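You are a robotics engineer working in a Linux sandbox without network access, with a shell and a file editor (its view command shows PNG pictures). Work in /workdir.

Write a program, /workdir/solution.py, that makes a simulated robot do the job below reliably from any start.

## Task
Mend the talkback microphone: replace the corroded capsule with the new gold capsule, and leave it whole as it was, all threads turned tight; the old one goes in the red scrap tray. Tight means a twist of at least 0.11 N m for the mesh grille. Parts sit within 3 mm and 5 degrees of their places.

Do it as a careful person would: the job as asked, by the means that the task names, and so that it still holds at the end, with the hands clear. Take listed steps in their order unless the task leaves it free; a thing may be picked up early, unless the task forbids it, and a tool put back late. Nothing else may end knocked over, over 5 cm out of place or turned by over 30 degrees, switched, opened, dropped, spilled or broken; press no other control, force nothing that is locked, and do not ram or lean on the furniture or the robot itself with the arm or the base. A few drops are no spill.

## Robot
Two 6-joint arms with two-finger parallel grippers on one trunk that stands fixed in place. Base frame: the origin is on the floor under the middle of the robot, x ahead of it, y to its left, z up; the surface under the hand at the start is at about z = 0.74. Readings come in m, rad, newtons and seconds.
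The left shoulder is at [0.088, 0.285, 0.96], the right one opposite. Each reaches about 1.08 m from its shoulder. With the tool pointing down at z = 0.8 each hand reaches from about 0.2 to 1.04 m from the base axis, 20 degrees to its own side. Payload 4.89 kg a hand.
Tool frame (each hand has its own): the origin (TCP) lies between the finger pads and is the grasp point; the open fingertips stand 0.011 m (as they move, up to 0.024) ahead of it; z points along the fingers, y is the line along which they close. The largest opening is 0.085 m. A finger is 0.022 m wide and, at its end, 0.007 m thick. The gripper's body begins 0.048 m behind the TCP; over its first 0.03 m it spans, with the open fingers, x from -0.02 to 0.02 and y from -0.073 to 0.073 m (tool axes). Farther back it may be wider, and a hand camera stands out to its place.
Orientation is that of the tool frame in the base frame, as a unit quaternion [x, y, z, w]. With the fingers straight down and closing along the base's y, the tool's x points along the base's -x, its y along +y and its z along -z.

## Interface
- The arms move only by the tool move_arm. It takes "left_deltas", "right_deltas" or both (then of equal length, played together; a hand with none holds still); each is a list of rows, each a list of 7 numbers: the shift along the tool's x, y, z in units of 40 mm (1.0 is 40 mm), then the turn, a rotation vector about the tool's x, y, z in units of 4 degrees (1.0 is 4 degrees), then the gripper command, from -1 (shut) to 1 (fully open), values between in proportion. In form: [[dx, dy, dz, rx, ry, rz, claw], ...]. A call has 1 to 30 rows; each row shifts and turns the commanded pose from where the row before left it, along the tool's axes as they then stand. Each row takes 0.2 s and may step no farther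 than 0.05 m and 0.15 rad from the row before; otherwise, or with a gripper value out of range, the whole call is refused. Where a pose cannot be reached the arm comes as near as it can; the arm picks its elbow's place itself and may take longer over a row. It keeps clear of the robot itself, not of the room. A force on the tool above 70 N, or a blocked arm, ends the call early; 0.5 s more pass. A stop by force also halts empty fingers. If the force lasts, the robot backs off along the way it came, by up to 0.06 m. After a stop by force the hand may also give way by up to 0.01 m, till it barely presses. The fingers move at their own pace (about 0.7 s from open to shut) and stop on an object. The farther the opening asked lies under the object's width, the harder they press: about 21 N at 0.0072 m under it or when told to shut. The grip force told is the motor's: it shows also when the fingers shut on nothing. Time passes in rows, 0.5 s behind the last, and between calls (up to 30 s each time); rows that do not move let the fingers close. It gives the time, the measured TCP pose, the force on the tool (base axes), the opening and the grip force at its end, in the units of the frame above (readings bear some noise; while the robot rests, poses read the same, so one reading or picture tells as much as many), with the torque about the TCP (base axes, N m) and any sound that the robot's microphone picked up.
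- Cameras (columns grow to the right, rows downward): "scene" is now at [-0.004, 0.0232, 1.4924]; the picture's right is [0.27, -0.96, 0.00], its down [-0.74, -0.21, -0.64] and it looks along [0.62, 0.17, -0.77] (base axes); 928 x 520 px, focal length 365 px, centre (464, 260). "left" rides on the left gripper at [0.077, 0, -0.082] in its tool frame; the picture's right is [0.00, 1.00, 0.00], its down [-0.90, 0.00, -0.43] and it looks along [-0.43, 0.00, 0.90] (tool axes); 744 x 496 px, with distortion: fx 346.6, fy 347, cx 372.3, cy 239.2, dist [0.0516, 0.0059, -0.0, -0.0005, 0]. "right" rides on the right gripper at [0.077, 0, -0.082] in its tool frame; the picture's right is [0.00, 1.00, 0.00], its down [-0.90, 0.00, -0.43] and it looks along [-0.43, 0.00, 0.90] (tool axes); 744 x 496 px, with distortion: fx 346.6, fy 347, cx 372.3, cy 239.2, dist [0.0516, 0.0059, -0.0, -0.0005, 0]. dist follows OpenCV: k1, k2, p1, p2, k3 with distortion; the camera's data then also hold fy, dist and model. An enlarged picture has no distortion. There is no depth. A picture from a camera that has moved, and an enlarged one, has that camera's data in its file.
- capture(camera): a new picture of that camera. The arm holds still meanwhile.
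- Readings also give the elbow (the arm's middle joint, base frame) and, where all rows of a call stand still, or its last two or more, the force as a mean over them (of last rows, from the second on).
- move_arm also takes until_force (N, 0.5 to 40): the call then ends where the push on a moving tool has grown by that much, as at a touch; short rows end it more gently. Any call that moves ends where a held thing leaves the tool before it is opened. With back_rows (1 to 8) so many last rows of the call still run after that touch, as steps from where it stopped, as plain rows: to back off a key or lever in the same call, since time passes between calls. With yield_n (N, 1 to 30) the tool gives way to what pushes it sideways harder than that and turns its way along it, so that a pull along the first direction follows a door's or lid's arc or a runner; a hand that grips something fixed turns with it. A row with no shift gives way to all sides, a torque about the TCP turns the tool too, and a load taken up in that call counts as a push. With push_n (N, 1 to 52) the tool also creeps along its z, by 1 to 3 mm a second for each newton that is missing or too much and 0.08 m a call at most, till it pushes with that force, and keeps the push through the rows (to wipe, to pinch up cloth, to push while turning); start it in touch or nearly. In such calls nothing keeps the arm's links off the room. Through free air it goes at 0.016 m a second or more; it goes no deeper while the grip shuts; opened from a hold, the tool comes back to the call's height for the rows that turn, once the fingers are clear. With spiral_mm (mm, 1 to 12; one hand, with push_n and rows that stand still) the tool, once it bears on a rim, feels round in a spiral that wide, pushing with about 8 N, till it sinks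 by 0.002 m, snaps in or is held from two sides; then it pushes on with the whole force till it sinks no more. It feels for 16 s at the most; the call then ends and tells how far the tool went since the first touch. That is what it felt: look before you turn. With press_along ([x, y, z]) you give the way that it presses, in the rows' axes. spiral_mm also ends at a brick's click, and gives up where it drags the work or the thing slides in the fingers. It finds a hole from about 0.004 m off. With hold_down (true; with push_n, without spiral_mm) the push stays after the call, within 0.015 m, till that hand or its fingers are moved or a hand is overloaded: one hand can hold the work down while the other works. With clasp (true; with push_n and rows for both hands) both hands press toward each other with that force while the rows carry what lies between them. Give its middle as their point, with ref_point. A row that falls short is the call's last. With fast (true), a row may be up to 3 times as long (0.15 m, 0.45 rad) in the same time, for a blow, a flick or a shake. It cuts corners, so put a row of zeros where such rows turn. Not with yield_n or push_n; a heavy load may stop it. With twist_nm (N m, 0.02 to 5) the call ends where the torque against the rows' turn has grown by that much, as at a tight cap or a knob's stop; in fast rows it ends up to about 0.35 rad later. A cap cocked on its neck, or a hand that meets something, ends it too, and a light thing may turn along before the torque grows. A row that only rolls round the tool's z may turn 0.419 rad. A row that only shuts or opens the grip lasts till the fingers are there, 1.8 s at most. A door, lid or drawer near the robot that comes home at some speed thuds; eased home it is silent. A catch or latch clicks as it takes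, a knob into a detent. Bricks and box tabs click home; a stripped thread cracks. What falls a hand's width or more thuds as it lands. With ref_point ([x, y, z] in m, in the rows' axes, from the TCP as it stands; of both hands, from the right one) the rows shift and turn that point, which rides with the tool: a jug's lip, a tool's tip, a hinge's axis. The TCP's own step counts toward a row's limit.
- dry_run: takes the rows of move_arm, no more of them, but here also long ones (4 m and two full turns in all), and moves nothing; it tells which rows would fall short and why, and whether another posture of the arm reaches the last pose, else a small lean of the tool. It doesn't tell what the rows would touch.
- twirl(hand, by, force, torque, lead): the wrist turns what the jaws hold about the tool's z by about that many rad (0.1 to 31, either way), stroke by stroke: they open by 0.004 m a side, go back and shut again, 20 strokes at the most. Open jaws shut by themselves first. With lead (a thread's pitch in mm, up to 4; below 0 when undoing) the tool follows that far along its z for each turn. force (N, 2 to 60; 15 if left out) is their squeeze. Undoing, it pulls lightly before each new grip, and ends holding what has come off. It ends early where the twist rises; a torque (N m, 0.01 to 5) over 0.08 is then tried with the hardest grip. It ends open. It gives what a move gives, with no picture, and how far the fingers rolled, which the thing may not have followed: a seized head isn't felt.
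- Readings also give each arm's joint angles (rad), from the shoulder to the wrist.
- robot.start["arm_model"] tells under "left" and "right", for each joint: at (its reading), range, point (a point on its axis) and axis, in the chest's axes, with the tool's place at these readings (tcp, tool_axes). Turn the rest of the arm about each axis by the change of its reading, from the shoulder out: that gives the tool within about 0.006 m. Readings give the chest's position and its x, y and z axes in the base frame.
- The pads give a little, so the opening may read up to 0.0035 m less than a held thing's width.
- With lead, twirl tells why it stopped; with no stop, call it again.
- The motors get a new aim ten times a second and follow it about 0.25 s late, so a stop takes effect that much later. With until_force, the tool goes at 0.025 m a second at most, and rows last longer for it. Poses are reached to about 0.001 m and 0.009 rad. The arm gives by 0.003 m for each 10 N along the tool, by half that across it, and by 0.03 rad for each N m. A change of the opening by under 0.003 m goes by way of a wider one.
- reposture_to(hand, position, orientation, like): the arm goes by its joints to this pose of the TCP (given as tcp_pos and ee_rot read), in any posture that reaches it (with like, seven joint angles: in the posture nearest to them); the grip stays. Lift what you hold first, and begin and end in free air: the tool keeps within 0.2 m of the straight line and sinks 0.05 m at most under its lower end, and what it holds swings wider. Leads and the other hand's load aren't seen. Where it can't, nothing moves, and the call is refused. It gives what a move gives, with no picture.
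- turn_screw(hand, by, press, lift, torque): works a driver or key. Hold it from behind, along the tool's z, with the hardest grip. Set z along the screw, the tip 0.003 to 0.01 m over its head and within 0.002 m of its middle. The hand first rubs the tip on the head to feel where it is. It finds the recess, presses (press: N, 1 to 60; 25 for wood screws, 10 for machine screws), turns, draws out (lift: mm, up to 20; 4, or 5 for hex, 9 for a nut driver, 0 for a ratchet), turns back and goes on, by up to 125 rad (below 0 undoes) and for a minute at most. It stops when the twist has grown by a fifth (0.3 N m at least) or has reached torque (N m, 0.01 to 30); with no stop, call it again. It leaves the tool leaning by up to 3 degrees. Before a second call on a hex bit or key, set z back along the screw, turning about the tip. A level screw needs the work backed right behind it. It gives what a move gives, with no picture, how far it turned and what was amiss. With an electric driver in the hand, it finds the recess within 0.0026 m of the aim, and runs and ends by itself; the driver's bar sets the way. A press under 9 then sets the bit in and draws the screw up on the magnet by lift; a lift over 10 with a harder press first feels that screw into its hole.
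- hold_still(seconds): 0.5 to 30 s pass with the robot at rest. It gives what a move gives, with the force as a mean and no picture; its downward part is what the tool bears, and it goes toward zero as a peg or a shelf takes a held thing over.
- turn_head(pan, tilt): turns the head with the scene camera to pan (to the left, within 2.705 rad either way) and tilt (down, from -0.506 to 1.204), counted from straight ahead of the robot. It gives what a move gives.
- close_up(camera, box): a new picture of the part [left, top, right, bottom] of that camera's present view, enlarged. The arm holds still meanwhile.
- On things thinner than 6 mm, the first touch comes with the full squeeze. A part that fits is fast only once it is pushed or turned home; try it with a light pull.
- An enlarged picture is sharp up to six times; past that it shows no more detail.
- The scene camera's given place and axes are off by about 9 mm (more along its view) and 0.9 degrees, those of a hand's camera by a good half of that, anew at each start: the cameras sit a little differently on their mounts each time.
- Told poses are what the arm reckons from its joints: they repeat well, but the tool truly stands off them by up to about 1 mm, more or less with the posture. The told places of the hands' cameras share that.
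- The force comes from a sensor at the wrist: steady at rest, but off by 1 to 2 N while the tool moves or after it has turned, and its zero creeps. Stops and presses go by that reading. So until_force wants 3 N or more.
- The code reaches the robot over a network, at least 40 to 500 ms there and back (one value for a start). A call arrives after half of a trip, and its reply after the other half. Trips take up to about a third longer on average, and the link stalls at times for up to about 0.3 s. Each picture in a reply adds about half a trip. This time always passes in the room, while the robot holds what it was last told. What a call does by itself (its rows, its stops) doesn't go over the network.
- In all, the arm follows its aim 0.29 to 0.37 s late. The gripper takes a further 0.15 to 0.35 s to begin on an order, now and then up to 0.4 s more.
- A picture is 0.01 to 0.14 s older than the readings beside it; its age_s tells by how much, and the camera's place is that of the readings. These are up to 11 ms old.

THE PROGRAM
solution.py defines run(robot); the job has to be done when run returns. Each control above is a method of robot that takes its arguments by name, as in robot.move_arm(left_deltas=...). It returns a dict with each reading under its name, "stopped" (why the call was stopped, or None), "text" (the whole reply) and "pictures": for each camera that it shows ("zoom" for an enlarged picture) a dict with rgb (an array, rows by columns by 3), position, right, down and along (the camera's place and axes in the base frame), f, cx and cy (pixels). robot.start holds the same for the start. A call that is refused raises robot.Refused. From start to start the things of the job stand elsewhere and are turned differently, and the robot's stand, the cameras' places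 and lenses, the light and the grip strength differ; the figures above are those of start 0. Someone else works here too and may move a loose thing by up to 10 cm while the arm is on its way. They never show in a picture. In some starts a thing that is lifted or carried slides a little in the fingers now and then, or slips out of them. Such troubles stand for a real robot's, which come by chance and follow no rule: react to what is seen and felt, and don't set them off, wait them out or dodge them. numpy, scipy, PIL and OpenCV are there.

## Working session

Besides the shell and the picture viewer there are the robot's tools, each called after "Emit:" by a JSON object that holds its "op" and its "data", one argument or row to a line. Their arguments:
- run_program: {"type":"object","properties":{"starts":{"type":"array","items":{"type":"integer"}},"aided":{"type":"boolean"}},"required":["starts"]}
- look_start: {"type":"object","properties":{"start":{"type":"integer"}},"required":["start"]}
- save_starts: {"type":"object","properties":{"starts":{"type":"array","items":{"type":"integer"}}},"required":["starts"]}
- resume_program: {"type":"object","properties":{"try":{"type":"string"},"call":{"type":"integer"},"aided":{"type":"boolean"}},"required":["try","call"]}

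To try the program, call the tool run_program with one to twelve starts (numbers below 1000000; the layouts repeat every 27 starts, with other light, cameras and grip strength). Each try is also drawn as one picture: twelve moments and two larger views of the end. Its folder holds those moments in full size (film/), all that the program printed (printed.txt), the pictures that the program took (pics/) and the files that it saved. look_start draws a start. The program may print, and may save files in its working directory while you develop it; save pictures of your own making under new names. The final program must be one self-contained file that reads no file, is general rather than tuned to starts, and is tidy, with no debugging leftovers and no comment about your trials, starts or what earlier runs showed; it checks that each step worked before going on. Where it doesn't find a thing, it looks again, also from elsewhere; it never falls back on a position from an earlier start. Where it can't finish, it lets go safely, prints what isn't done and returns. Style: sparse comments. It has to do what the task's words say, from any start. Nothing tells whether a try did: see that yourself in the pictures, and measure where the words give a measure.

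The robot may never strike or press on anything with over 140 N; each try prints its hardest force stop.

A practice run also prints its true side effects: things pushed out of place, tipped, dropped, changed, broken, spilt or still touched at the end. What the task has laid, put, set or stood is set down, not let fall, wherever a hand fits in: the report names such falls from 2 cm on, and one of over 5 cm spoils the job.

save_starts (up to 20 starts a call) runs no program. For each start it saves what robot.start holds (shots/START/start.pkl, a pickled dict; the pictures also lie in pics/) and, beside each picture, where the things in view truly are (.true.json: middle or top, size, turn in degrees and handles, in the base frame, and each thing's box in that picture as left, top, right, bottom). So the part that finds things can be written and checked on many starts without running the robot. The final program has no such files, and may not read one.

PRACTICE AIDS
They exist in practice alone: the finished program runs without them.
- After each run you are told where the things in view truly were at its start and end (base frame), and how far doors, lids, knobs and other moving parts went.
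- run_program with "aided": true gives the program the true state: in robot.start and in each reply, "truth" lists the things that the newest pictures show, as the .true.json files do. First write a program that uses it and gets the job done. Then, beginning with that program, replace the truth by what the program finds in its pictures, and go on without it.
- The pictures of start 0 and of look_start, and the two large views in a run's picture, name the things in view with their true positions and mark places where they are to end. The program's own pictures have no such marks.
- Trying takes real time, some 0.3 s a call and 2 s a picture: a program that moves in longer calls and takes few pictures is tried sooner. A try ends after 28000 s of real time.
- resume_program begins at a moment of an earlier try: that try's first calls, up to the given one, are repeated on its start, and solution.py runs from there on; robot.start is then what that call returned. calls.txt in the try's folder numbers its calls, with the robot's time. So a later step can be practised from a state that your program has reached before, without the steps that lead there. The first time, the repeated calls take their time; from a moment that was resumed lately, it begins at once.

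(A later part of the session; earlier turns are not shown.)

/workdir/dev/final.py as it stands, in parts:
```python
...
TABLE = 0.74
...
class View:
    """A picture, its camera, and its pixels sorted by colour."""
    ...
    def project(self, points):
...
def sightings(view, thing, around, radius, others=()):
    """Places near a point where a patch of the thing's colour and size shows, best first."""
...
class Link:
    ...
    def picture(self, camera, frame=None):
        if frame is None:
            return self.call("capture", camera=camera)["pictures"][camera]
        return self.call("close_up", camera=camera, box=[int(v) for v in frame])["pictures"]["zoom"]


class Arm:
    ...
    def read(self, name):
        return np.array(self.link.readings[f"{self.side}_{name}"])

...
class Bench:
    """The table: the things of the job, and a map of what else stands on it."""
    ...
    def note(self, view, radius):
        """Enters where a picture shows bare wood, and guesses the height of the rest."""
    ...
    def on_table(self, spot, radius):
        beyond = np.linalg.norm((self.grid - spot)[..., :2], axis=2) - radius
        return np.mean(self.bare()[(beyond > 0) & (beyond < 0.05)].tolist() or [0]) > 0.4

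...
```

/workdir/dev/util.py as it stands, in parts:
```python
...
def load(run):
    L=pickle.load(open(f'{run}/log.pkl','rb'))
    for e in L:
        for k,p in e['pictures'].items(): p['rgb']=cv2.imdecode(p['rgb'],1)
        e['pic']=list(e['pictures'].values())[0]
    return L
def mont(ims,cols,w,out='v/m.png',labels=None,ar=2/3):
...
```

View /workdir/v/m.png

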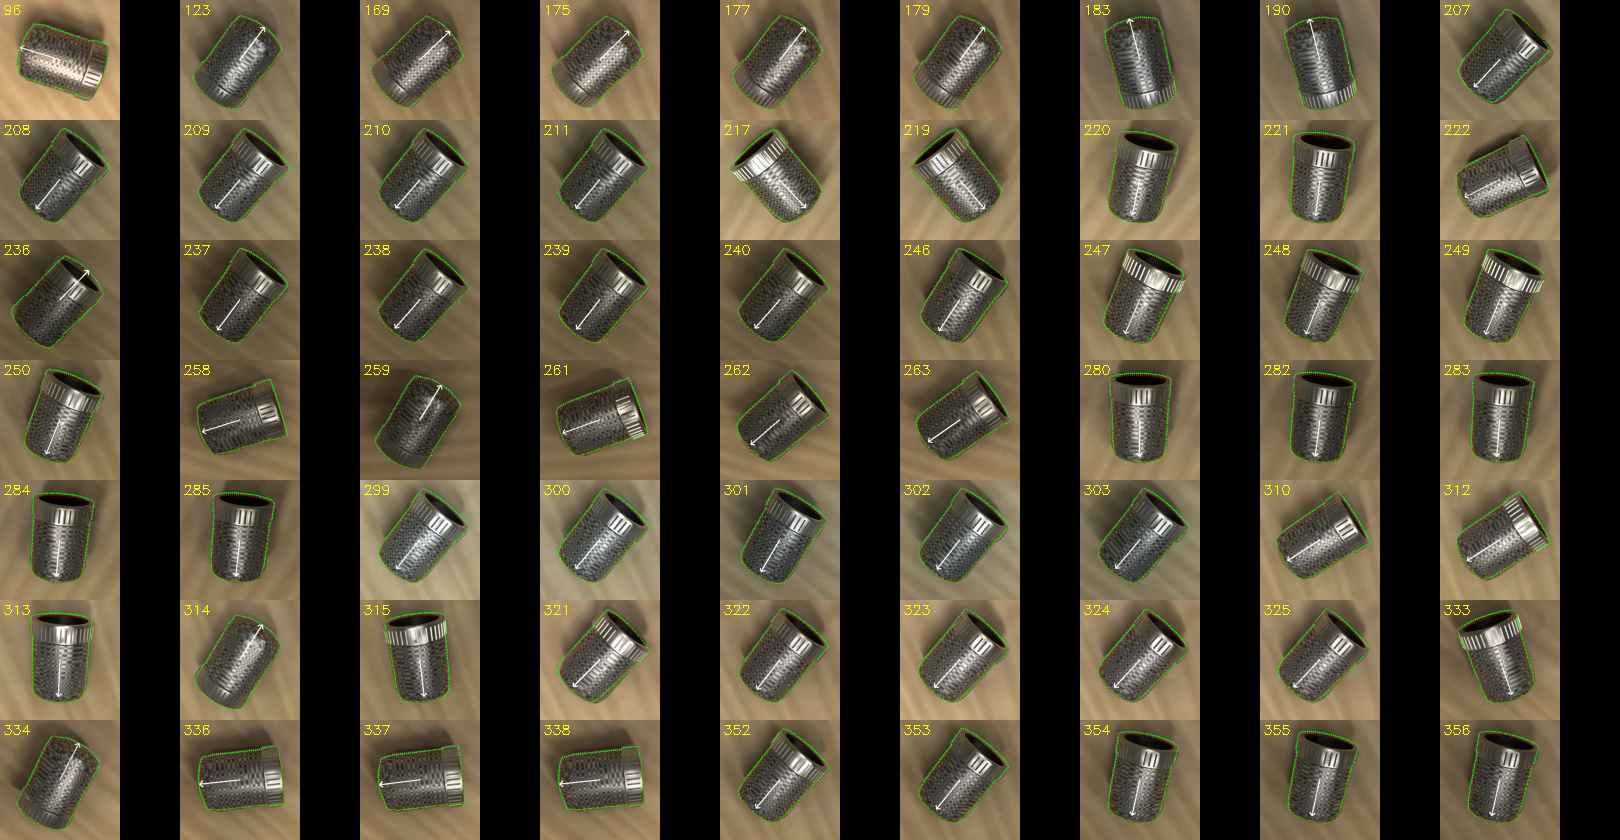

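Emit:
{"op": "run_program", "data": {
  "starts": [100,101,102,103,104,105,106,107,108,109,110,111]
}}

```text
start 100: the program ran to its end; ended at 442 s after 177 calls; force stops 0; side effects: none; picture: runs/026_start100/film.png
truly, at the start (base frame, m): talkback microphone middle [0.663, 0.152, 0.774], turned -77.0 degrees; gold capsule middle [0.634, -0.124, 0.757], turned 107.0 degrees; mesh grille middle [0.663, 0.152, 0.828], turned -77.0 degrees; red scrap tray top [0.796, 0.053, 0.744], turned 121.0 degrees; capsule holder middle [0.598, 0.004, 0.748], turned -135.0 degrees; microphone leaflet middle [0.858, -0.235, 0.873], turned -126.0 degrees
truly, at the end (base frame, m): talkback microphone middle [0.663, 0.152, 0.774], turned -78.0 degrees; mesh grille middle [0.663, 0.152, 0.828], turned -70.0 degrees; corroded capsule middle [0.796, 0.052, 0.761], turned -92.0 degrees; red scrap tray top [0.796, 0.053, 0.744], turned 121.0 degrees
The microphone is mended.

start 101: the program ran to its end; ended at 436 s after 186 calls; force stops 0; side effects: none; picture: runs/026_start101/film.png
truly, at the start (base frame, m): talkback microphone middle [0.693, 0.12, 0.774], turned -73.0 degrees; gold capsule middle [0.536, 0.235, 0.757], turned -114.0 degrees; mesh grille middle [0.693, 0.12, 0.828], turned -73.0 degrees; red scrap tray top [0.819, 0.019, 0.744], turned -152.0 degrees; capsule holder middle [0.562, 0.039, 0.748], turned -135.0 degrees; microphone leaflet middle [0.875, -0.214, 0.873], turned -136.0 degrees; red scrap tray middle [0.819, 0.019, 0.752], turned -152.0 degrees; folded teal t-shirt middle [0.944, 0.204, 0.771], turned -134.0 degrees
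truly, at the end (base frame, m): talkback microphone middle [0.693, 0.12, 0.774], turned -74.0 degrees; gold capsule middle [0.693, 0.12, 0.817], turned -129.0 degrees; mesh grille middle [0.693, 0.12, 0.828], turned -72.0 degrees; corroded capsule middle [0.818, 0.018, 0.761], turned -74.0 degrees; red scrap tray top [0.819, 0.019, 0.744], turned -152.0 degrees
The microphone is mended.

start 102: the program ran to its end; ended at 594 s after 254 calls; force stops 0; side effects: none; picture: runs/026_start102/film.png
truly, at the start (base frame, m): talkback microphone middle [0.705, 0.076, 0.774], turned -160.0 degrees; gold capsule middle [0.747, -0.13, 0.757], turned 146.0 degrees; mesh grille middle [0.705, 0.076, 0.828], turned -160.0 degrees; red scrap tray top [0.847, -0.065, 0.744], turned -137.0 degrees; capsule holder middle [0.598, -0.067, 0.748], turned -135.0 degrees
truly, at the end (base frame, m): talkback microphone middle [0.705, 0.076, 0.774], turned -160.0 degrees; foam liner middle [0.705, 0.076, 0.825], turned -160.0 degrees; mesh grille middle [0.705, 0.076, 0.828], turned 3.0 degrees; corroded capsule middle [0.847, -0.064, 0.761], turned -160.0 degrees; red scrap tray top [0.847, -0.065, 0.744], turned -137.0 degrees
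Setback: the mesh grille is not in the fingers.
The microphone is mended.

start 103: the program ran to its end; ended at 566 s after 265 calls; force stops 0; side effects: none; picture: runs/026_start103/film.png
truly, at the start (base frame, m): talkback microphone middle [0.691, -0.286, 0.774], turned 158.0 degrees; gold capsule middle [0.515, -0.299, 0.757], turned -116.0 degrees; mesh grille middle [0.691, -0.286, 0.828], turned 158.0 degrees; red scrap tray top [0.606, -0.503, 0.744], turned -90.0 degrees; capsule holder middle [0.525, -0.37, 0.748], turned -180.0 degrees; red scrap tray middle [0.606, -0.503, 0.752], turned -90.0 degrees; microphone leaflet middle [0.539, -0.737, 0.873], turned 176.0 degrees
truly, at the end (base frame, m): talkback microphone middle [0.691, -0.286, 0.774], turned 158.0 degrees; gold capsule middle [0.691, -0.286, 0.817], turned 148.0 degrees; mesh grille middle [0.691, -0.286, 0.828], turned 151.0 degrees; corroded capsule middle [0.604, -0.504, 0.761], turned 127.0 degrees; red scrap tray top [0.606, -0.503, 0.744], turned -90.0 degrees; capsule holder middle [0.525, -0.37, 0.748], turned -180.0 degrees; red scrap tray middle [0.606, -0.503, 0.752], turned -90.0 degrees
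Setback: the gold capsule is no longer where it was.
Setback: the place for the gold capsule is not free.
While freeing the hand: the place for the gold capsule is not free.
While freeing the hand: the place for the gold capsule is not free.
While freeing the hand: the place for the gold capsule is not free.
The microphone is mended.

start 104: the program ran to its end; ended at 455 s after 184 calls; force stops 0; side effects: none; picture: runs/026_start104/film.png
truly, at the start (base frame, m): talkback microphone middle [0.688, 0.085, 0.774], turned -86.0 degrees; gold capsule middle [0.747, -0.103, 0.757], turned 72.0 degrees; mesh grille middle [0.688, 0.085, 0.828], turned -86.0 degrees; red scrap tray top [0.865, -0.061, 0.744], turned -106.0 degrees; capsule holder middle [0.598, -0.067, 0.748], turned -135.0 degrees
truly, at the end (base frame, m): talkback microphone middle [0.688, 0.085, 0.774], turned -86.0 degrees; gold capsule middle [0.688, 0.085, 0.817], turned 87.0 degrees; mesh grille middle [0.688, 0.085, 0.828], turned -77.0 degrees; corroded capsule middle [0.865, -0.062, 0.761], turned -116.0 degrees; red scrap tray top [0.865, -0.061, 0.744], turned -106.0 degrees
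The microphone is mended.

start 105: the program ran to its end; ended at 434 s after 190 calls; force stops 0; side effects: none; picture: runs/026_start105/film.png
truly, at the start (base frame, m): talkback microphone middle [0.611, 0.169, 0.774], turned -133.0 degrees; gold capsule middle [0.54, -0.02, 0.757], turned 34.0 degrees; mesh grille middle [0.611, 0.169, 0.828], turned -133.0 degrees; red scrap tray top [0.724, 0.044, 0.744], turned -144.0 degrees; microphone leaflet middle [0.824, -0.174, 0.873], turned -138.0 degrees; capsule holder middle [0.527, 0.074, 0.748], turned -135.0 degrees; red scrap tray middle [0.724, 0.044, 0.752], turned -144.0 degrees
truly, at the end (base frame, m): talkback microphone middle [0.61, 0.169, 0.774], turned -133.0 degrees; mesh grille middle [0.61, 0.169, 0.828], turned -133.0 degrees; corroded capsule middle [0.723, 0.043, 0.761], turned -148.0 degrees; red scrap tray top [0.724, 0.044, 0.744], turned -144.0 degrees
Setback: the mesh grille is no longer where it was.
The microphone is mended.

start 106: the program ran to its end; ended at 447 s after 184 calls; force stops 0; side effects: none; picture: runs/026_start106/film.png
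truly, at the start (base frame, m): talkback microphone middle [0.682, 0.107, 0.774], turned -76.0 degrees; gold capsule middle [0.785, -0.083, 0.757], turned 54.0 degrees; mesh grille middle [0.682, 0.107, 0.828], turned -76.0 degrees; red scrap tray top [0.882, -0.035, 0.744], turned -108.0 degrees; capsule holder middle [0.633, -0.032, 0.748], turned -135.0 degrees
truly, at the end (base frame, m): talkback microphone middle [0.682, 0.107, 0.774], turned -81.0 degrees; gold capsule middle [0.682, 0.107, 0.817], turned 63.0 degrees; mesh grille middle [0.682, 0.107, 0.828], turned -76.0 degrees; corroded capsule middle [0.882, -0.034, 0.761], turned -106.0 degrees; red scrap tray top [0.882, -0.035, 0.744], turned -108.0 degrees
The microphone is mended.

start 107: the program ran to its end; ended at 453 s after 185 calls; force stops 0; side effects: none; picture: runs/026_start107/film.png
truly, at the start (base frame, m): talkback microphone middle [0.693, 0.229, 0.774], turned -123.0 degrees; gold capsule middle [0.734, 0.109, 0.757], turned -140.0 degrees; mesh grille middle [0.693, 0.229, 0.828], turned -123.0 degrees; red scrap tray top [0.774, 0.002, 0.744], turned -152.0 degrees; capsule holder middle [0.598, 0.004, 0.748], turned -135.0 degrees; red scrap tray middle [0.774, 0.002, 0.752], turned -152.0 degrees
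truly, at the end (base frame, m): talkback microphone middle [0.693, 0.229, 0.774], turned -124.0 degrees; gold capsule middle [0.693, 0.229, 0.817], turned -124.0 degrees; mesh grille middle [0.693, 0.229, 0.828], turned -123.0 degrees; corroded capsule middle [0.774, 0.001, 0.761], turned -138.0 degrees; red scrap tray top [0.774, 0.002, 0.744], turned -152.0 degrees
The microphone is mended.

start 108: the program ran to its end; ended at 61 s after 78 calls; force stops 0; side effects: none; picture: runs/026_start108/film.png
truly, at the start (base frame, m): talkback microphone middle [0.644, 0.215, 0.774], turned -141.0 degrees; gold capsule middle [0.502, 0.062, 0.757], turned 114.0 degrees; mesh grille middle [0.644, 0.215, 0.828], turned -141.0 degrees; red scrap tray top [0.713, 0.069, 0.744], turned 37.0 degrees; capsule holder middle [0.562, 0.039, 0.748], turned -135.0 degrees; microphone leaflet middle [0.811, -0.158, 0.873], turned -135.0 degrees; red scrap tray middle [0.713, 0.069, 0.752], turned 37.0 degrees
truly, at the end (base frame, m): talkback microphone middle [0.644, 0.215, 0.774], turned -141.0 degrees; gold capsule middle [0.502, 0.062, 0.757], turned 114.0 degrees; mesh grille middle [0.644, 0.215, 0.828], turned -141.0 degrees; red scrap tray top [0.713, 0.069, 0.744], turned 37.0 degrees
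Setback: the microphone, the tray or the gold capsule is not in sight.
Setback: the microphone, the tray or the gold capsule is not in sight.
Setback: the microphone, the tray or the gold capsule is not in sight.
Setback: the microphone, the tray or the gold capsule is not in sight.
Setback: the microphone, the tray or the gold capsule is not in sight.
Setback: the microphone, the tray or the gold capsule is not in sight.
Setback: the microphone, the tray or the gold capsule is not in sight.
Not done: corroded capsule into the scrap tray; gold capsule snapped in; foam liner put back; mesh grille screwed back on tight; last check of the microphone and the tray.

start 109: the program ran to its end; ended at 445 s after 183 calls; force stops 0; side effects: none; picture: runs/026_start109/film.png
truly, at the start (base frame, m): talkback microphone middle [0.714, 0.061, 0.774], turned -153.0 degrees; gold capsule middle [0.915, -0.073, 0.757], turned 16.0 degrees; mesh grille middle [0.714, 0.061, 0.828], turned -153.0 degrees; red scrap tray top [0.749, -0.167, 0.744], turned -122.0 degrees; capsule holder middle [0.633, -0.103, 0.748], turned -135.0 degrees; red scrap tray middle [0.749, -0.167, 0.752], turned -122.0 degrees; microphone leaflet middle [0.929, -0.356, 0.873], turned -134.0 degrees
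truly, at the end (base frame, m): talkback microphone middle [0.714, 0.061, 0.774], turned -153.0 degrees; gold capsule middle [0.714, 0.061, 0.817], turned 16.0 degrees; mesh grille middle [0.714, 0.061, 0.828], turned -145.0 degrees; corroded capsule middle [0.751, -0.168, 0.761], turned -138.0 degrees; red scrap tray top [0.749, -0.167, 0.744], turned -122.0 degrees
The microphone is mended.

start 110: the program ran to its end; ended at 468 s after 207 calls; force stops 0; side effects: none; picture: runs/026_start110/film.png
truly, at the start (base frame, m): talkback microphone middle [0.78, 0.122, 0.774], turned -73.0 degrees; gold capsule middle [0.914, -0.109, 0.757], turned -86.0 degrees; mesh grille middle [0.78, 0.122, 0.828], turned -73.0 degrees; red scrap tray top [0.969, 0.101, 0.744], turned -149.0 degrees; folded teal t-shirt middle [1.023, 0.362, 0.771], turned -89.0 degrees; folded teal t-shirt middle [1.021, 0.365, 0.75], turned -91.0 degrees
truly, at the end (base frame, m): talkback microphone middle [0.78, 0.122, 0.774], turned -73.0 degrees; foam liner middle [0.78, 0.122, 0.825], turned -74.0 degrees; mesh grille middle [0.78, 0.122, 0.828], turned -81.0 degrees; corroded capsule middle [0.97, 0.102, 0.761], turned -73.0 degrees; red scrap tray top [0.97, 0.101, 0.744], turned -149.0 degrees
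Setback: the foam liner is no longer where it was.
The microphone is mended.

start 111: the program ran to its end; ended at 471 s after 181 calls; force stops 0; side effects: none; picture: runs/026_start111/film.png
truly, at the start (base frame, m): talkback microphone middle [0.713, 0.161, 0.774], turned -100.0 degrees; gold capsule middle [0.644, -0.082, 0.757], turned -66.0 degrees; mesh grille middle [0.713, 0.161, 0.828], turned -100.0 degrees; red scrap tray top [0.883, 0.053, 0.744], turned -120.0 degrees; capsule holder middle [0.598, 0.074, 0.748], turned -135.0 degrees; microphone leaflet middle [0.947, -0.147, 0.873], turned -135.0 degrees; red scrap tray middle [0.883, 0.053, 0.752], turned -120.0 degrees; folded teal t-shirt middle [0.979, 0.24, 0.771], turned -134.0 degrees; folded teal t-shirt middle [0.98, 0.243, 0.75], turned -136.0 degrees
truly, at the end (base frame, m): talkback microphone middle [0.713, 0.161, 0.774], turned -102.0 degrees; mesh grille middle [0.713, 0.161, 0.828], turned -98.0 degrees; corroded capsule middle [0.884, 0.052, 0.761], turned -85.0 degrees; red scrap tray top [0.883, 0.053, 0.744], turned -120.0 degrees
The microphone is mended.
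```

```bash
cd /workdir && ls runs/026_start108 runs/026_start108/pics | head -30; head -20 runs/026_start108/calls.txt | cut -c1-200; tail -22 runs/026_start102/calls.txt | cut -c1-250
```

```text
runs/026_start108:
calls.txt
film
film.png
pics
printed.txt
solution.py

runs/026_start108/pics:
000_left.json
000_left.png
000_right.json
000_right.png
000_scene.json
000_scene.png
003_scene.json
003_scene.png
004_zoom.json
004_zoom.png
006_scene.json
006_scene.png
007_zoom.json
007_zoom.png
009_scene.json
009_scene.png
010_zoom.json
010_zoom.png
014_scene.json
014_scene.png
015_zoom.json
1 1.6 s move_arm
2 4.7 s move_arm
3 4.8 s capture
4 5.0 s close_up
5 6.8 s turn_head
6 6.8 s capture
7 7.0 s close_up
8 9.1 s turn_head
9 9.2 s capture
10 9.3 s close_up
11 10.6 s move_arm
12 11.5 s move_arm
13 12.9 s turn_head
14 13.0 s capture
15 13.2 s close_up
16 14.9 s turn_head
17 15.0 s capture
18 15.2 s close_up
19 17.3 s turn_head
20 17.3 s capture
233 540.1 s twirl
234 563.3 s twirl
235 565.3 s move_arm
236 566.3 s move_arm
237 567.3 s move_arm
238 568.3 s move_arm
239 569.3 s move_arm
240 570.2 s move_arm
241 571.2 s move_arm
242 572.6 s move_arm
243 574.6 s move_arm
244 576.2 s move_arm
245 576.4 s close_up
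246 577.5 s move_arm
247 577.7 s close_up
248 580.2 s move_arm
249 580.3 s close_up
250 583.8 s move_arm
251 583.9 s close_up
252 588.0 s move_arm
253 588.2 s close_up
254 594.1 s move_arm
```

View /workdir/runs/026_start108/film.png

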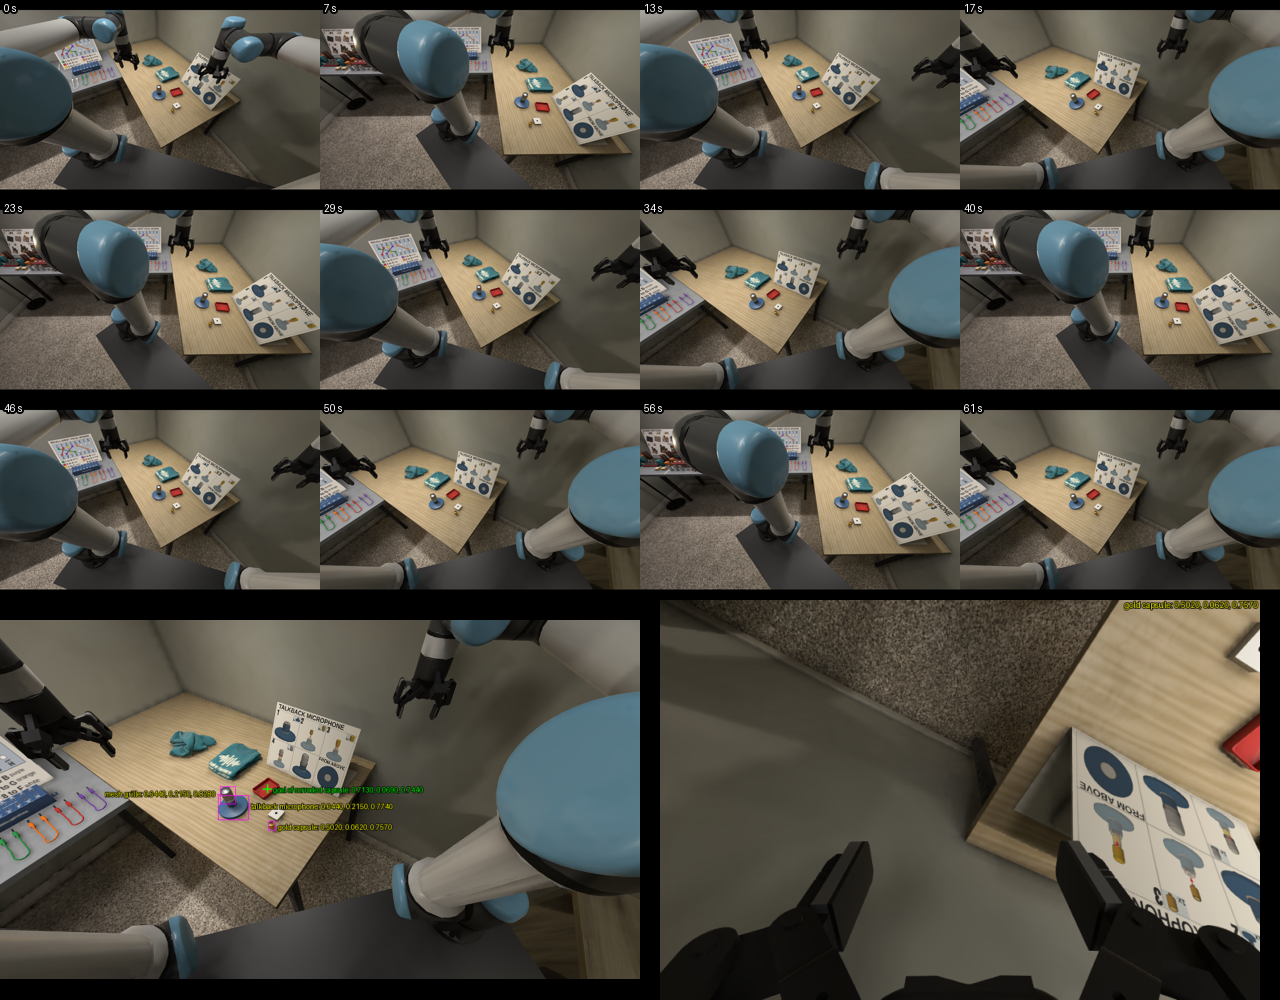

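```bash
cd /workdir && cat runs/026_start108/pics/004_zoom.json; cat dev/util.py; cat > dev/pics.py <<'E'
import sys,json; sys.path.insert(0,'dev')
from util import *
exec(open('dev/final.py').read())
def pic(run,n):
    f=glob.glob(f'runs/{run}/pics/{n:03d}_*.png')[0]; j=json.load(open(f[:-3]+'json'))
    j={k:np.array(v) if isinstance(v,list) else v for k,v in j.items()}; j['rgb']=cv2.imread(f)[...,::-1].copy(); return j
E
cat > /tmp/t.py <<'E'
exec(open('dev/pics.py').read())
b=Bench(); w,v=View(pic('026_start108',3)),View(pic('026_start108',4)); b.note(w,1.5)
for t in (b.mic,b.tray,b.new):
    s=sightings(v,t,np.array([.65,0,TABLE]),.55); print(t.name,s,[b.on_table(x,t.radius) for x in s])
c=v.project(np.array([.502,.062,.757])).astype(int); sl=np.s_[c[1]-40:c[1]+40,c[0]-40:c[0]+40]
im=v.picture['rgb']; print(im.shape)
ims=[im]+[np.repeat(v.masks[k][...,None],3,2).astype(np.uint8)*255 for k in ('wood','gold')]
mont(ims+[cv2.resize(i[sl],(520,520),interpolation=0) for i in ims],3,560)
E
python3 /tmp/t.py
```

```text
{"position": [-0.0045, 0.023, 1.4917], "right": [0.2716, -0.9624, 0.0], "down": [-0.7424, -0.2095, -0.6364], "along": [0.6125, 0.1728, -0.7714], "f": 692.3, "cx": 465.1, "cy": 261.1, "age_s": 0.032}import pickle, cv2, numpy as np, glob
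np.set_printoptions(precision=4,suppress=True,linewidth=220)
def load(run):
    L=pickle.load(open(f'{run}/log.pkl','rb'))
    for e in L:
        for k,p in e['pictures'].items(): p['rgb']=cv2.imdecode(p['rgb'],1)
        e['pic']=list(e['pictures'].values())[0]
    return L
def mont(ims,cols,w,out='v/m.png',labels=None,ar=2/3):
    o=[]
    for i,im in enumerate(ims):
        if im.ndim==2: im=np.dstack([im]*3)
        h=int(w*ar); s=min(w/im.shape[1],h/im.shape[0])
        im=cv2.resize(im,None,fx=s,fy=s,interpolation=cv2.INTER_AREA if s<1 else cv2.INTER_LINEAR)
        c=np.zeros((h,w,3),np.uint8); c[:min(h,im.shape[0]),:min(w,im.shape[1])]=im[:h,:w,::-1]
        if labels: cv2.putText(c,str(labels[i]),(3,14),0,0.45,(0,255,255),1)
        o.append(c)
    while len(o)%cols: o.append(o[0]*0)
    cv2.imwrite(out,np.vstack([np.hstack(o[i:i+cols]) for i in range(0,len(o),cols)]))
microphone [array([0.6256, 0.2069, 0.7583]), array([ 1.119 , -0.081 ,  0.7583]), array([ 0.7111, -0.2311,  0.7583])] [np.False_, np.False_, np.False_]
scrap tray [array([0.7127, 0.0679, 0.7521])] [np.False_]
gold capsule [array([0.4899, 0.0594, 0.7611])] [np.False_]
(520, 928, 3)
```

View /workdir/v/m.png

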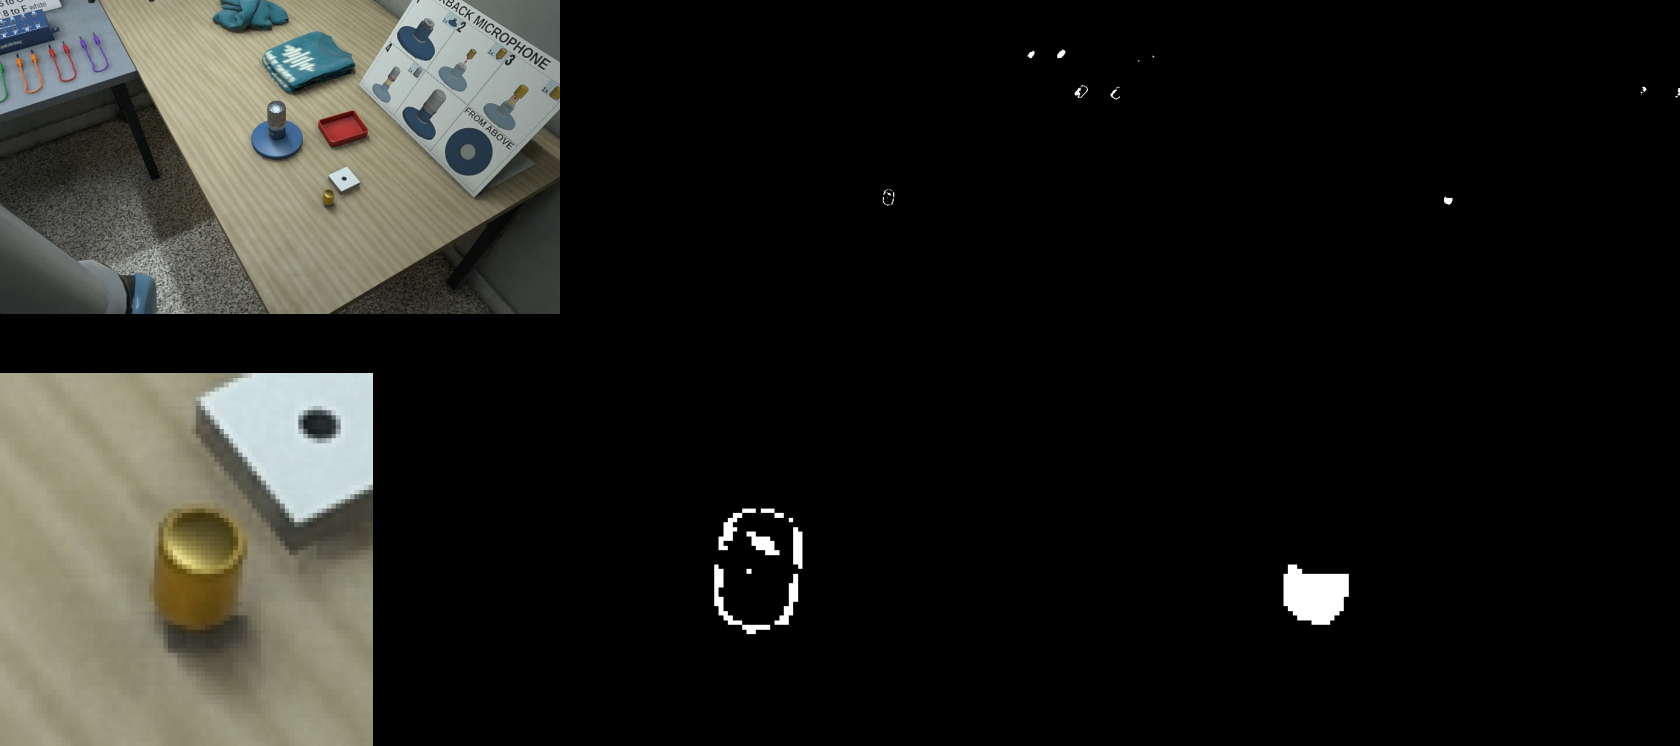

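```bash
cd /workdir && ls shots | tr '\n' ' '; ls shots/0 shots/0/pics; du -sh shots/0
```

```text
0 1 10 11 12 13 14 15 16 17 18 19 2 20 21 22 23 24 25 26 3 4 5 6 7 8 9 shots/0:
pics
start.pkl

shots/0/pics:
000_left.json
000_left.png
000_left.true.json
000_right.json
000_right.png
000_right.true.json
000_scene.json
000_scene.png
000_scene.true.json
5.4M	shots/0
```

Emit:
{"op": "save_starts", "data": {
  "starts": [108,5001,5002,5003,5004,5005,5006,5007,5008,5009,5010,5011,5012,5013,5014,5015,5016,5017,5018,5019]
}}

```text
shots/108: start.pkl, pics/000_scene.true.json, pics/000_right.true.json, pics/000_left.true.json
shots/5001: start.pkl, pics/000_scene.true.json, pics/000_right.true.json, pics/000_left.true.json
shots/5002: start.pkl, pics/000_scene.true.json, pics/000_right.true.json, pics/000_left.true.json
shots/5003: start.pkl, pics/000_scene.true.json, pics/000_right.true.json, pics/000_left.true.json
shots/5004: start.pkl, pics/000_scene.true.json, pics/000_right.true.json, pics/000_left.true.json
shots/5005: start.pkl, pics/000_scene.true.json, pics/000_right.true.json, pics/000_left.true.json
shots/5006: start.pkl, pics/000_scene.true.json, pics/000_right.true.json, pics/000_left.true.json
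shots/5007: start.pkl, pics/000_scene.true.json, pics/000_right.true.json, pics/000_left.true.json
shots/5008: start.pkl, pics/000_scene.true.json, pics/000_right.true.json, pics/000_left.true.json
shots/5009: start.pkl, pics/000_scene.true.json, pics/000_right.true.json, pics/000_left.true.json
shots/5010: start.pkl, pics/000_scene.true.json, pics/000_right.true.json, pics/000_left.true.json
shots/5011: start.pkl, pics/000_scene.true.json, pics/000_right.true.json, pics/000_left.true.json
shots/5012: start.pkl, pics/000_scene.true.json, pics/000_right.true.json, pics/000_left.true.json
shots/5013: start.pkl, pics/000_scene.true.json, pics/000_right.true.json, pics/000_left.true.json
shots/5014: start.pkl, pics/000_scene.true.json, pics/000_right.true.json, pics/000_left.true.json
shots/5015: start.pkl, pics/000_scene.true.json, pics/000_right.true.json, pics/000_left.true.json
shots/5016: start.pkl, pics/000_scene.true.json, pics/000_right.true.json, pics/000_left.true.json
shots/5017: start.pkl, pics/000_scene.true.json, pics/000_right.true.json, pics/000_left.true.json
shots/5018: start.pkl, pics/000_scene.true.json, pics/000_right.true.json, pics/000_left.true.json
shots/5019: start.pkl, pics/000_scene.true.json, pics/000_right.true.json, pics/000_left.true.json
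```

Emit:
{"op": "save_starts", "data": {
  "starts": [5020,5021,5022,5023,5024,5025,5026,5027,5028,5029,5030,5031,5032,5033,5034,5035,5036,5037,5038,5039]
}}

```text
shots/5020: start.pkl, pics/000_scene.true.json, pics/000_right.true.json, pics/000_left.true.json
shots/5021: start.pkl, pics/000_scene.true.json, pics/000_right.true.json, pics/000_left.true.json
shots/5022: start.pkl, pics/000_scene.true.json, pics/000_right.true.json, pics/000_left.true.json
shots/5023: start.pkl, pics/000_scene.true.json, pics/000_right.true.json, pics/000_left.true.json
shots/5024: start.pkl, pics/000_scene.true.json, pics/000_right.true.json, pics/000_left.true.json
shots/5025: start.pkl, pics/000_scene.true.json, pics/000_right.true.json, pics/000_left.true.json
shots/5026: start.pkl, pics/000_scene.true.json, pics/000_right.true.json, pics/000_left.true.json
shots/5027: start.pkl, pics/000_scene.true.json, pics/000_right.true.json, pics/000_left.true.json
shots/5028: start.pkl, pics/000_scene.true.json, pics/000_right.true.json, pics/000_left.true.json
shots/5029: start.pkl, pics/000_scene.true.json, pics/000_right.true.json, pics/000_left.true.json
shots/5030: start.pkl, pics/000_scene.true.json, pics/000_right.true.json, pics/000_left.true.json
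shots/5031: start.pkl, pics/000_scene.true.json, pics/000_right.true.json, pics/000_left.true.json
shots/5032: start.pkl, pics/000_scene.true.json, pics/000_right.true.json, pics/000_left.true.json
shots/5033: start.pkl, pics/000_scene.true.json, pics/000_right.true.json, pics/000_left.true.json
shots/5034: start.pkl, pics/000_scene.true.json, pics/000_right.true.json, pics/000_left.true.json
shots/5035: start.pkl, pics/000_scene.true.json, pics/000_right.true.json, pics/000_left.true.json
shots/5036: start.pkl, pics/000_scene.true.json, pics/000_right.true.json, pics/000_left.true.json
shots/5037: start.pkl, pics/000_scene.true.json, pics/000_right.true.json, pics/000_left.true.json
shots/5038: start.pkl, pics/000_scene.true.json, pics/000_right.true.json, pics/000_left.true.json
shots/5039: start.pkl, pics/000_scene.true.json, pics/000_right.true.json, pics/000_left.true.json
```

Emit:
{"op": "save_starts", "data": {
  "starts": [5040,5041,5042,5043,5044,5045,5046,5047,5048,5049,5050,5051,5052,5053,5054,5055,5056,5057,5058,5059]
}}

```text
shots/5040: start.pkl, pics/000_scene.true.json, pics/000_right.true.json, pics/000_left.true.json
shots/5041: start.pkl, pics/000_scene.true.json, pics/000_right.true.json, pics/000_left.true.json
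shots/5042: start.pkl, pics/000_scene.true.json, pics/000_right.true.json, pics/000_left.true.json
shots/5043: start.pkl, pics/000_scene.true.json, pics/000_right.true.json, pics/000_left.true.json
shots/5044: start.pkl, pics/000_scene.true.json, pics/000_right.true.json, pics/000_left.true.json
shots/5045: start.pkl, pics/000_scene.true.json, pics/000_right.true.json, pics/000_left.true.json
shots/5046: start.pkl, pics/000_scene.true.json, pics/000_right.true.json, pics/000_left.true.json
shots/5047: start.pkl, pics/000_scene.true.json, pics/000_right.true.json, pics/000_left.true.json
shots/5048: start.pkl, pics/000_scene.true.json, pics/000_right.true.json, pics/000_left.true.json
shots/5049: start.pkl, pics/000_scene.true.json, pics/000_right.true.json, pics/000_left.true.json
shots/5050: start.pkl, pics/000_scene.true.json, pics/000_right.true.json, pics/000_left.true.json
shots/5051: start.pkl, pics/000_scene.true.json, pics/000_right.true.json, pics/000_left.true.json
shots/5052: start.pkl, pics/000_scene.true.json, pics/000_right.true.json, pics/000_left.true.json
shots/5053: start.pkl, pics/000_scene.true.json, pics/000_right.true.json, pics/000_left.true.json
shots/5054: start.pkl, pics/000_scene.true.json, pics/000_right.true.json, pics/000_left.true.json
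shots/5055: start.pkl, pics/000_scene.true.json, pics/000_right.true.json, pics/000_left.true.json
shots/5056: start.pkl, pics/000_scene.true.json, pics/000_right.true.json, pics/000_left.true.json
shots/5057: start.pkl, pics/000_scene.true.json, pics/000_right.true.json, pics/000_left.true.json
shots/5058: start.pkl, pics/000_scene.true.json, pics/000_right.true.json, pics/000_left.true.json
shots/5059: start.pkl, pics/000_scene.true.json, pics/000_right.true.json, pics/000_left.true.json
```

Emit:
{"op": "save_starts", "data": {
  "starts": [5060,5061,5062,5063,5064,5065,5066,5067,5068,5069,5070,5071,5072,5073,5074,5075,5076,5077,5078,5079]
}}

```text
shots/5060: start.pkl, pics/000_scene.true.json, pics/000_right.true.json, pics/000_left.true.json
shots/5061: start.pkl, pics/000_scene.true.json, pics/000_right.true.json, pics/000_left.true.json
shots/5062: start.pkl, pics/000_scene.true.json, pics/000_right.true.json, pics/000_left.true.json
shots/5063: start.pkl, pics/000_scene.true.json, pics/000_right.true.json, pics/000_left.true.json
shots/5064: start.pkl, pics/000_scene.true.json, pics/000_right.true.json, pics/000_left.true.json
shots/5065: start.pkl, pics/000_scene.true.json, pics/000_right.true.json, pics/000_left.true.json
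shots/5066: start.pkl, pics/000_scene.true.json, pics/000_right.true.json, pics/000_left.true.json
shots/5067: start.pkl, pics/000_scene.true.json, pics/000_right.true.json, pics/000_left.true.json
shots/5068: start.pkl, pics/000_scene.true.json, pics/000_right.true.json, pics/000_left.true.json
shots/5069: start.pkl, pics/000_scene.true.json, pics/000_right.true.json, pics/000_left.true.json
shots/5070: start.pkl, pics/000_scene.true.json, pics/000_right.true.json, pics/000_left.true.json
shots/5071: start.pkl, pics/000_scene.true.json, pics/000_right.true.json, pics/000_left.true.json
shots/5072: start.pkl, pics/000_scene.true.json, pics/000_right.true.json, pics/000_left.true.json
shots/5073: start.pkl, pics/000_scene.true.json, pics/000_right.true.json, pics/000_left.true.json
shots/5074: start.pkl, pics/000_scene.true.json, pics/000_right.true.json, pics/000_left.true.json
shots/5075: start.pkl, pics/000_scene.true.json, pics/000_right.true.json, pics/000_left.true.json
shots/5076: start.pkl, pics/000_scene.true.json, pics/000_right.true.json, pics/000_left.true.json
shots/5077: start.pkl, pics/000_scene.true.json, pics/000_right.true.json, pics/000_left.true.json
shots/5078: start.pkl, pics/000_scene.true.json, pics/000_right.true.json, pics/000_left.true.json
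shots/5079: start.pkl, pics/000_scene.true.json, pics/000_right.true.json, pics/000_left.true.json
```

Emit:
{"op": "save_starts", "data": {
  "starts": [5080,5081,5082,5083,5084,5085,5086,5087,5088,5089,5090,5091,5092,5093,5094,5095,5096,5097,5098,5099]
}}

```text
shots/5080: start.pkl, pics/000_scene.true.json, pics/000_right.true.json, pics/000_left.true.json
shots/5081: start.pkl, pics/000_scene.true.json, pics/000_right.true.json, pics/000_left.true.json
shots/5082: start.pkl, pics/000_scene.true.json, pics/000_right.true.json, pics/000_left.true.json
shots/5083: start.pkl, pics/000_scene.true.json, pics/000_right.true.json, pics/000_left.true.json
shots/5084: start.pkl, pics/000_scene.true.json, pics/000_right.true.json, pics/000_left.true.json
shots/5085: start.pkl, pics/000_scene.true.json, pics/000_right.true.json, pics/000_left.true.json
shots/5086: start.pkl, pics/000_scene.true.json, pics/000_right.true.json, pics/000_left.true.json
shots/5087: start.pkl, pics/000_scene.true.json, pics/000_right.true.json, pics/000_left.true.json
shots/5088: start.pkl, pics/000_scene.true.json, pics/000_right.true.json, pics/000_left.true.json
shots/5089: start.pkl, pics/000_scene.true.json, pics/000_right.true.json, pics/000_left.true.json
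shots/5090: start.pkl, pics/000_scene.true.json, pics/000_right.true.json, pics/000_left.true.json
shots/5091: start.pkl, pics/000_scene.true.json, pics/000_right.true.json, pics/000_left.true.json
shots/5092: start.pkl, pics/000_scene.true.json, pics/000_right.true.json, pics/000_left.true.json
shots/5093: start.pkl, pics/000_scene.true.json, pics/000_right.true.json, pics/000_left.true.json
shots/5094: start.pkl, pics/000_scene.true.json, pics/000_right.true.json, pics/000_left.true.json
shots/5095: start.pkl, pics/000_scene.true.json, pics/000_right.true.json, pics/000_left.true.json
shots/5096: start.pkl, pics/000_scene.true.json, pics/000_right.true.json, pics/000_left.true.json
shots/5097: start.pkl, pics/000_scene.true.json, pics/000_right.true.json, pics/000_left.true.json
shots/5098: start.pkl, pics/000_scene.true.json, pics/000_right.true.json, pics/000_left.true.json
shots/5099: start.pkl, pics/000_scene.true.json, pics/000_right.true.json, pics/000_left.true.json
```

Emit:
{"op": "save_starts", "data": {
  "starts": [5100,5101,5102,5103,5104,5105,5106,5107,5108,5109,5110,5111,5112,5113,5114,5115,5116,5117,5118,5119]
}}

```text
shots/5100: start.pkl, pics/000_scene.true.json, pics/000_right.true.json, pics/000_left.true.json
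shots/5101: start.pkl, pics/000_scene.true.json, pics/000_right.true.json, pics/000_left.true.json
shots/5102: start.pkl, pics/000_scene.true.json, pics/000_right.true.json, pics/000_left.true.json
shots/5103: start.pkl, pics/000_scene.true.json, pics/000_right.true.json, pics/000_left.true.json
shots/5104: start.pkl, pics/000_scene.true.json, pics/000_right.true.json, pics/000_left.true.json
shots/5105: start.pkl, pics/000_scene.true.json, pics/000_right.true.json, pics/000_left.true.json
shots/5106: start.pkl, pics/000_scene.true.json, pics/000_right.true.json, pics/000_left.true.json
shots/5107: start.pkl, pics/000_scene.true.json, pics/000_right.true.json, pics/000_left.true.json
shots/5108: start.pkl, pics/000_scene.true.json, pics/000_right.true.json, pics/000_left.true.json
shots/5109: start.pkl, pics/000_scene.true.json, pics/000_right.true.json, pics/000_left.true.json
shots/5110: start.pkl, pics/000_scene.true.json, pics/000_right.true.json, pics/000_left.true.json
shots/5111: start.pkl, pics/000_scene.true.json, pics/000_right.true.json, pics/000_left.true.json
shots/5112: start.pkl, pics/000_scene.true.json, pics/000_right.true.json, pics/000_left.true.json
shots/5113: start.pkl, pics/000_scene.true.json, pics/000_right.true.json, pics/000_left.true.json
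shots/5114: start.pkl, pics/000_scene.true.json, pics/000_right.true.json, pics/000_left.true.json
shots/5115: start.pkl, pics/000_scene.true.json, pics/000_right.true.json, pics/000_left.true.json
shots/5116: start.pkl, pics/000_scene.true.json, pics/000_right.true.json, pics/000_left.true.json
shots/5117: start.pkl, pics/000_scene.true.json, pics/000_right.true.json, pics/000_left.true.json
shots/5118: start.pkl, pics/000_scene.true.json, pics/000_right.true.json, pics/000_left.true.json
shots/5119: start.pkl, pics/000_scene.true.json, pics/000_right.true.json, pics/000_left.true.json
```

Emit:
{"op": "save_starts", "data": {
  "starts": [5120,5121,5122,5123,5124,5125,5126,5127,5128,5129,5130,5131,5132,5133,5134,5135,5136,5137,5138,5139]
}}

```text
shots/5120: start.pkl, pics/000_scene.true.json, pics/000_right.true.json, pics/000_left.true.json
shots/5121: start.pkl, pics/000_scene.true.json, pics/000_right.true.json, pics/000_left.true.json
shots/5122: start.pkl, pics/000_scene.true.json, pics/000_right.true.json, pics/000_left.true.json
shots/5123: start.pkl, pics/000_scene.true.json, pics/000_right.true.json, pics/000_left.true.json
shots/5124: start.pkl, pics/000_scene.true.json, pics/000_right.true.json, pics/000_left.true.json
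shots/5125: start.pkl, pics/000_scene.true.json, pics/000_right.true.json, pics/000_left.true.json
shots/5126: start.pkl, pics/000_scene.true.json, pics/000_right.true.json, pics/000_left.true.json
shots/5127: start.pkl, pics/000_scene.true.json, pics/000_right.true.json, pics/000_left.true.json
shots/5128: start.pkl, pics/000_scene.true.json, pics/000_right.true.json, pics/000_left.true.json
shots/5129: start.pkl, pics/000_scene.true.json, pics/000_right.true.json, pics/000_left.true.json
shots/5130: start.pkl, pics/000_scene.true.json, pics/000_right.true.json, pics/000_left.true.json
shots/5131: start.pkl, pics/000_scene.true.json, pics/000_right.true.json, pics/000_left.true.json
shots/5132: start.pkl, pics/000_scene.true.json, pics/000_right.true.json, pics/000_left.true.json
shots/5133: start.pkl, pics/000_scene.true.json, pics/000_right.true.json, pics/000_left.true.json
shots/5134: start.pkl, pics/000_scene.true.json, pics/000_right.true.json, pics/000_left.true.json
shots/5135: start.pkl, pics/000_scene.true.json, pics/000_right.true.json, pics/000_left.true.json
shots/5136: start.pkl, pics/000_scene.true.json, pics/000_right.true.json, pics/000_left.true.json
shots/5137: start.pkl, pics/000_scene.true.json, pics/000_right.true.json, pics/000_left.true.json
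shots/5138: start.pkl, pics/000_scene.true.json, pics/000_right.true.json, pics/000_left.true.json
shots/5139: start.pkl, pics/000_scene.true.json, pics/000_right.true.json, pics/000_left.true.json
```

Emit:
{"op": "save_starts", "data": {
  "starts": [5140,5141,5142,5143,5144,5145,5146,5147,5148,5149,5150,5151,5152,5153,5154,5155,5156,5157,5158,5159]
}}

```text
shots/5140: start.pkl, pics/000_scene.true.json, pics/000_right.true.json, pics/000_left.true.json
shots/5141: start.pkl, pics/000_scene.true.json, pics/000_right.true.json, pics/000_left.true.json
shots/5142: start.pkl, pics/000_scene.true.json, pics/000_right.true.json, pics/000_left.true.json
shots/5143: start.pkl, pics/000_scene.true.json, pics/000_right.true.json, pics/000_left.true.json
shots/5144: start.pkl, pics/000_scene.true.json, pics/000_right.true.json, pics/000_left.true.json
shots/5145: start.pkl, pics/000_scene.true.json, pics/000_right.true.json, pics/000_left.true.json
shots/5146: start.pkl, pics/000_scene.true.json, pics/000_right.true.json, pics/000_left.true.json
shots/5147: start.pkl, pics/000_scene.true.json, pics/000_right.true.json, pics/000_left.true.json
shots/5148: start.pkl, pics/000_scene.true.json, pics/000_right.true.json, pics/000_left.true.json
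shots/5149: start.pkl, pics/000_scene.true.json, pics/000_right.true.json, pics/000_left.true.json
shots/5150: start.pkl, pics/000_scene.true.json, pics/000_right.true.json, pics/000_left.true.json
shots/5151: start.pkl, pics/000_scene.true.json, pics/000_right.true.json, pics/000_left.true.json
shots/5152: start.pkl, pics/000_scene.true.json, pics/000_right.true.json, pics/000_left.true.json
shots/5153: start.pkl, pics/000_scene.true.json, pics/000_right.true.json, pics/000_left.true.json
shots/5154: start.pkl, pics/000_scene.true.json, pics/000_right.true.json, pics/000_left.true.json
shots/5155: start.pkl, pics/000_scene.true.json, pics/000_right.true.json, pics/000_left.true.json
shots/5156: start.pkl, pics/000_scene.true.json, pics/000_right.true.json, pics/000_left.true.json
shots/5157: start.pkl, pics/000_scene.true.json, pics/000_right.true.json, pics/000_left.true.json
shots/5158: start.pkl, pics/000_scene.true.json, pics/000_right.true.json, pics/000_left.true.json
shots/5159: start.pkl, pics/000_scene.true.json, pics/000_right.true.json, pics/000_left.true.json
```

```bash
cd /workdir; head -c 900 shots/108/pics/000_scene.true.json; cat dev/t_map.py
```

```text
{"time_s": 0.0, "things": [{"name": "talkback microphone", "centre": [0.644, 0.215, 0.774], "size": [0.124, 0.124, 0.068], "yaw": -141.0, "tilt": 0, "foot_top_z": [0.74, 0.808], "box": [442, 232, 481, 262]}, {"name": "gold capsule", "centre": [0.502, 0.062, 0.757], "size": [0.024, 0.024, 0.034], "yaw": 114.0, "tilt": 0, "foot_top_z": [0.74, 0.774], "box": [496, 284, 505, 296]}, {"name": "mesh grille", "centre": [0.644, 0.215, 0.828], "size": [0.043, 0.043, 0.06], "yaw": -141.0, "tilt": 0, "foot_top_z": [0.798, 0.859], "box": [454, 217, 468, 240]}, {"name": "red scrap tray", "top": [0.713, 0.069, 0.744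], "size": [0.07, 0.09], "yaw": 37.0}, {"name": "capsule holder", "centre": [0.562, 0.039, 0.748], "size": [0.05, 0.05, 0.016], "yaw": -135.0, "tilt": 0, "foot_top_z": [0.74, 0.756], "box": [500, 267, 525, 289]}, {"name": "microphone leaflet", "centre": [0.811, -0.158, 0.873], "size": [0.42,import sys; sys.path.insert(0,'dev')
from util import *
from final import *
ims=[]
for r in sorted(glob.glob('runs/011_*')+glob.glob('runs/016_*')):
    L=load(r); whole=View([e for e in L if e['tag']=='scene'][0]['pic']); view=View([e for e in L if e['tag']=='scene'][1]['pic'])
    b=Bench(); b.note(whole,1.5); out=[]
    for t in (b.mic,b.tray,b.new):
        s=[p for p in sightings(view,t,np.array([.65,0,TABLE]),.55,b.placed(t)) if b.on_table(p,t.radius)]
        t.pose=t.resting(s[0]); out.append(s)
    b.note(view,1.5)
    im=np.zeros(b.free.shape+(3,),np.uint8); im[b.bare()]=(200,170,120)
    ij=lambda p:(np.round((p[...,1]+.8)/.005).astype(int),np.round((p[...,0]-.2)/.005).astype(int))
    h=np.zeros(b.free.shape,np.float32); h[ij(b.clutter)]=b.clutter[:,2]-TABLE; h=cv2.dilate(h,np.ones((1,2)))
    im[h>0]=np.stack([h[h>0]*900,h[h>0]*0+40,h[h>0]*0+90],1)
    for s,c in zip(out,((0,200,255),(255,0,0),(255,255,0))):
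        for k,p in enumerate(s): cv2.circle(im,tuple(int(v) for v in ij(p)[::-1]),4,c,-1 if k==0 else 1)
    ims.append(np.ascontiguousarray(im.transpose(1,0,2)[::-1,::-1]))
mont(ims,4,400)
```

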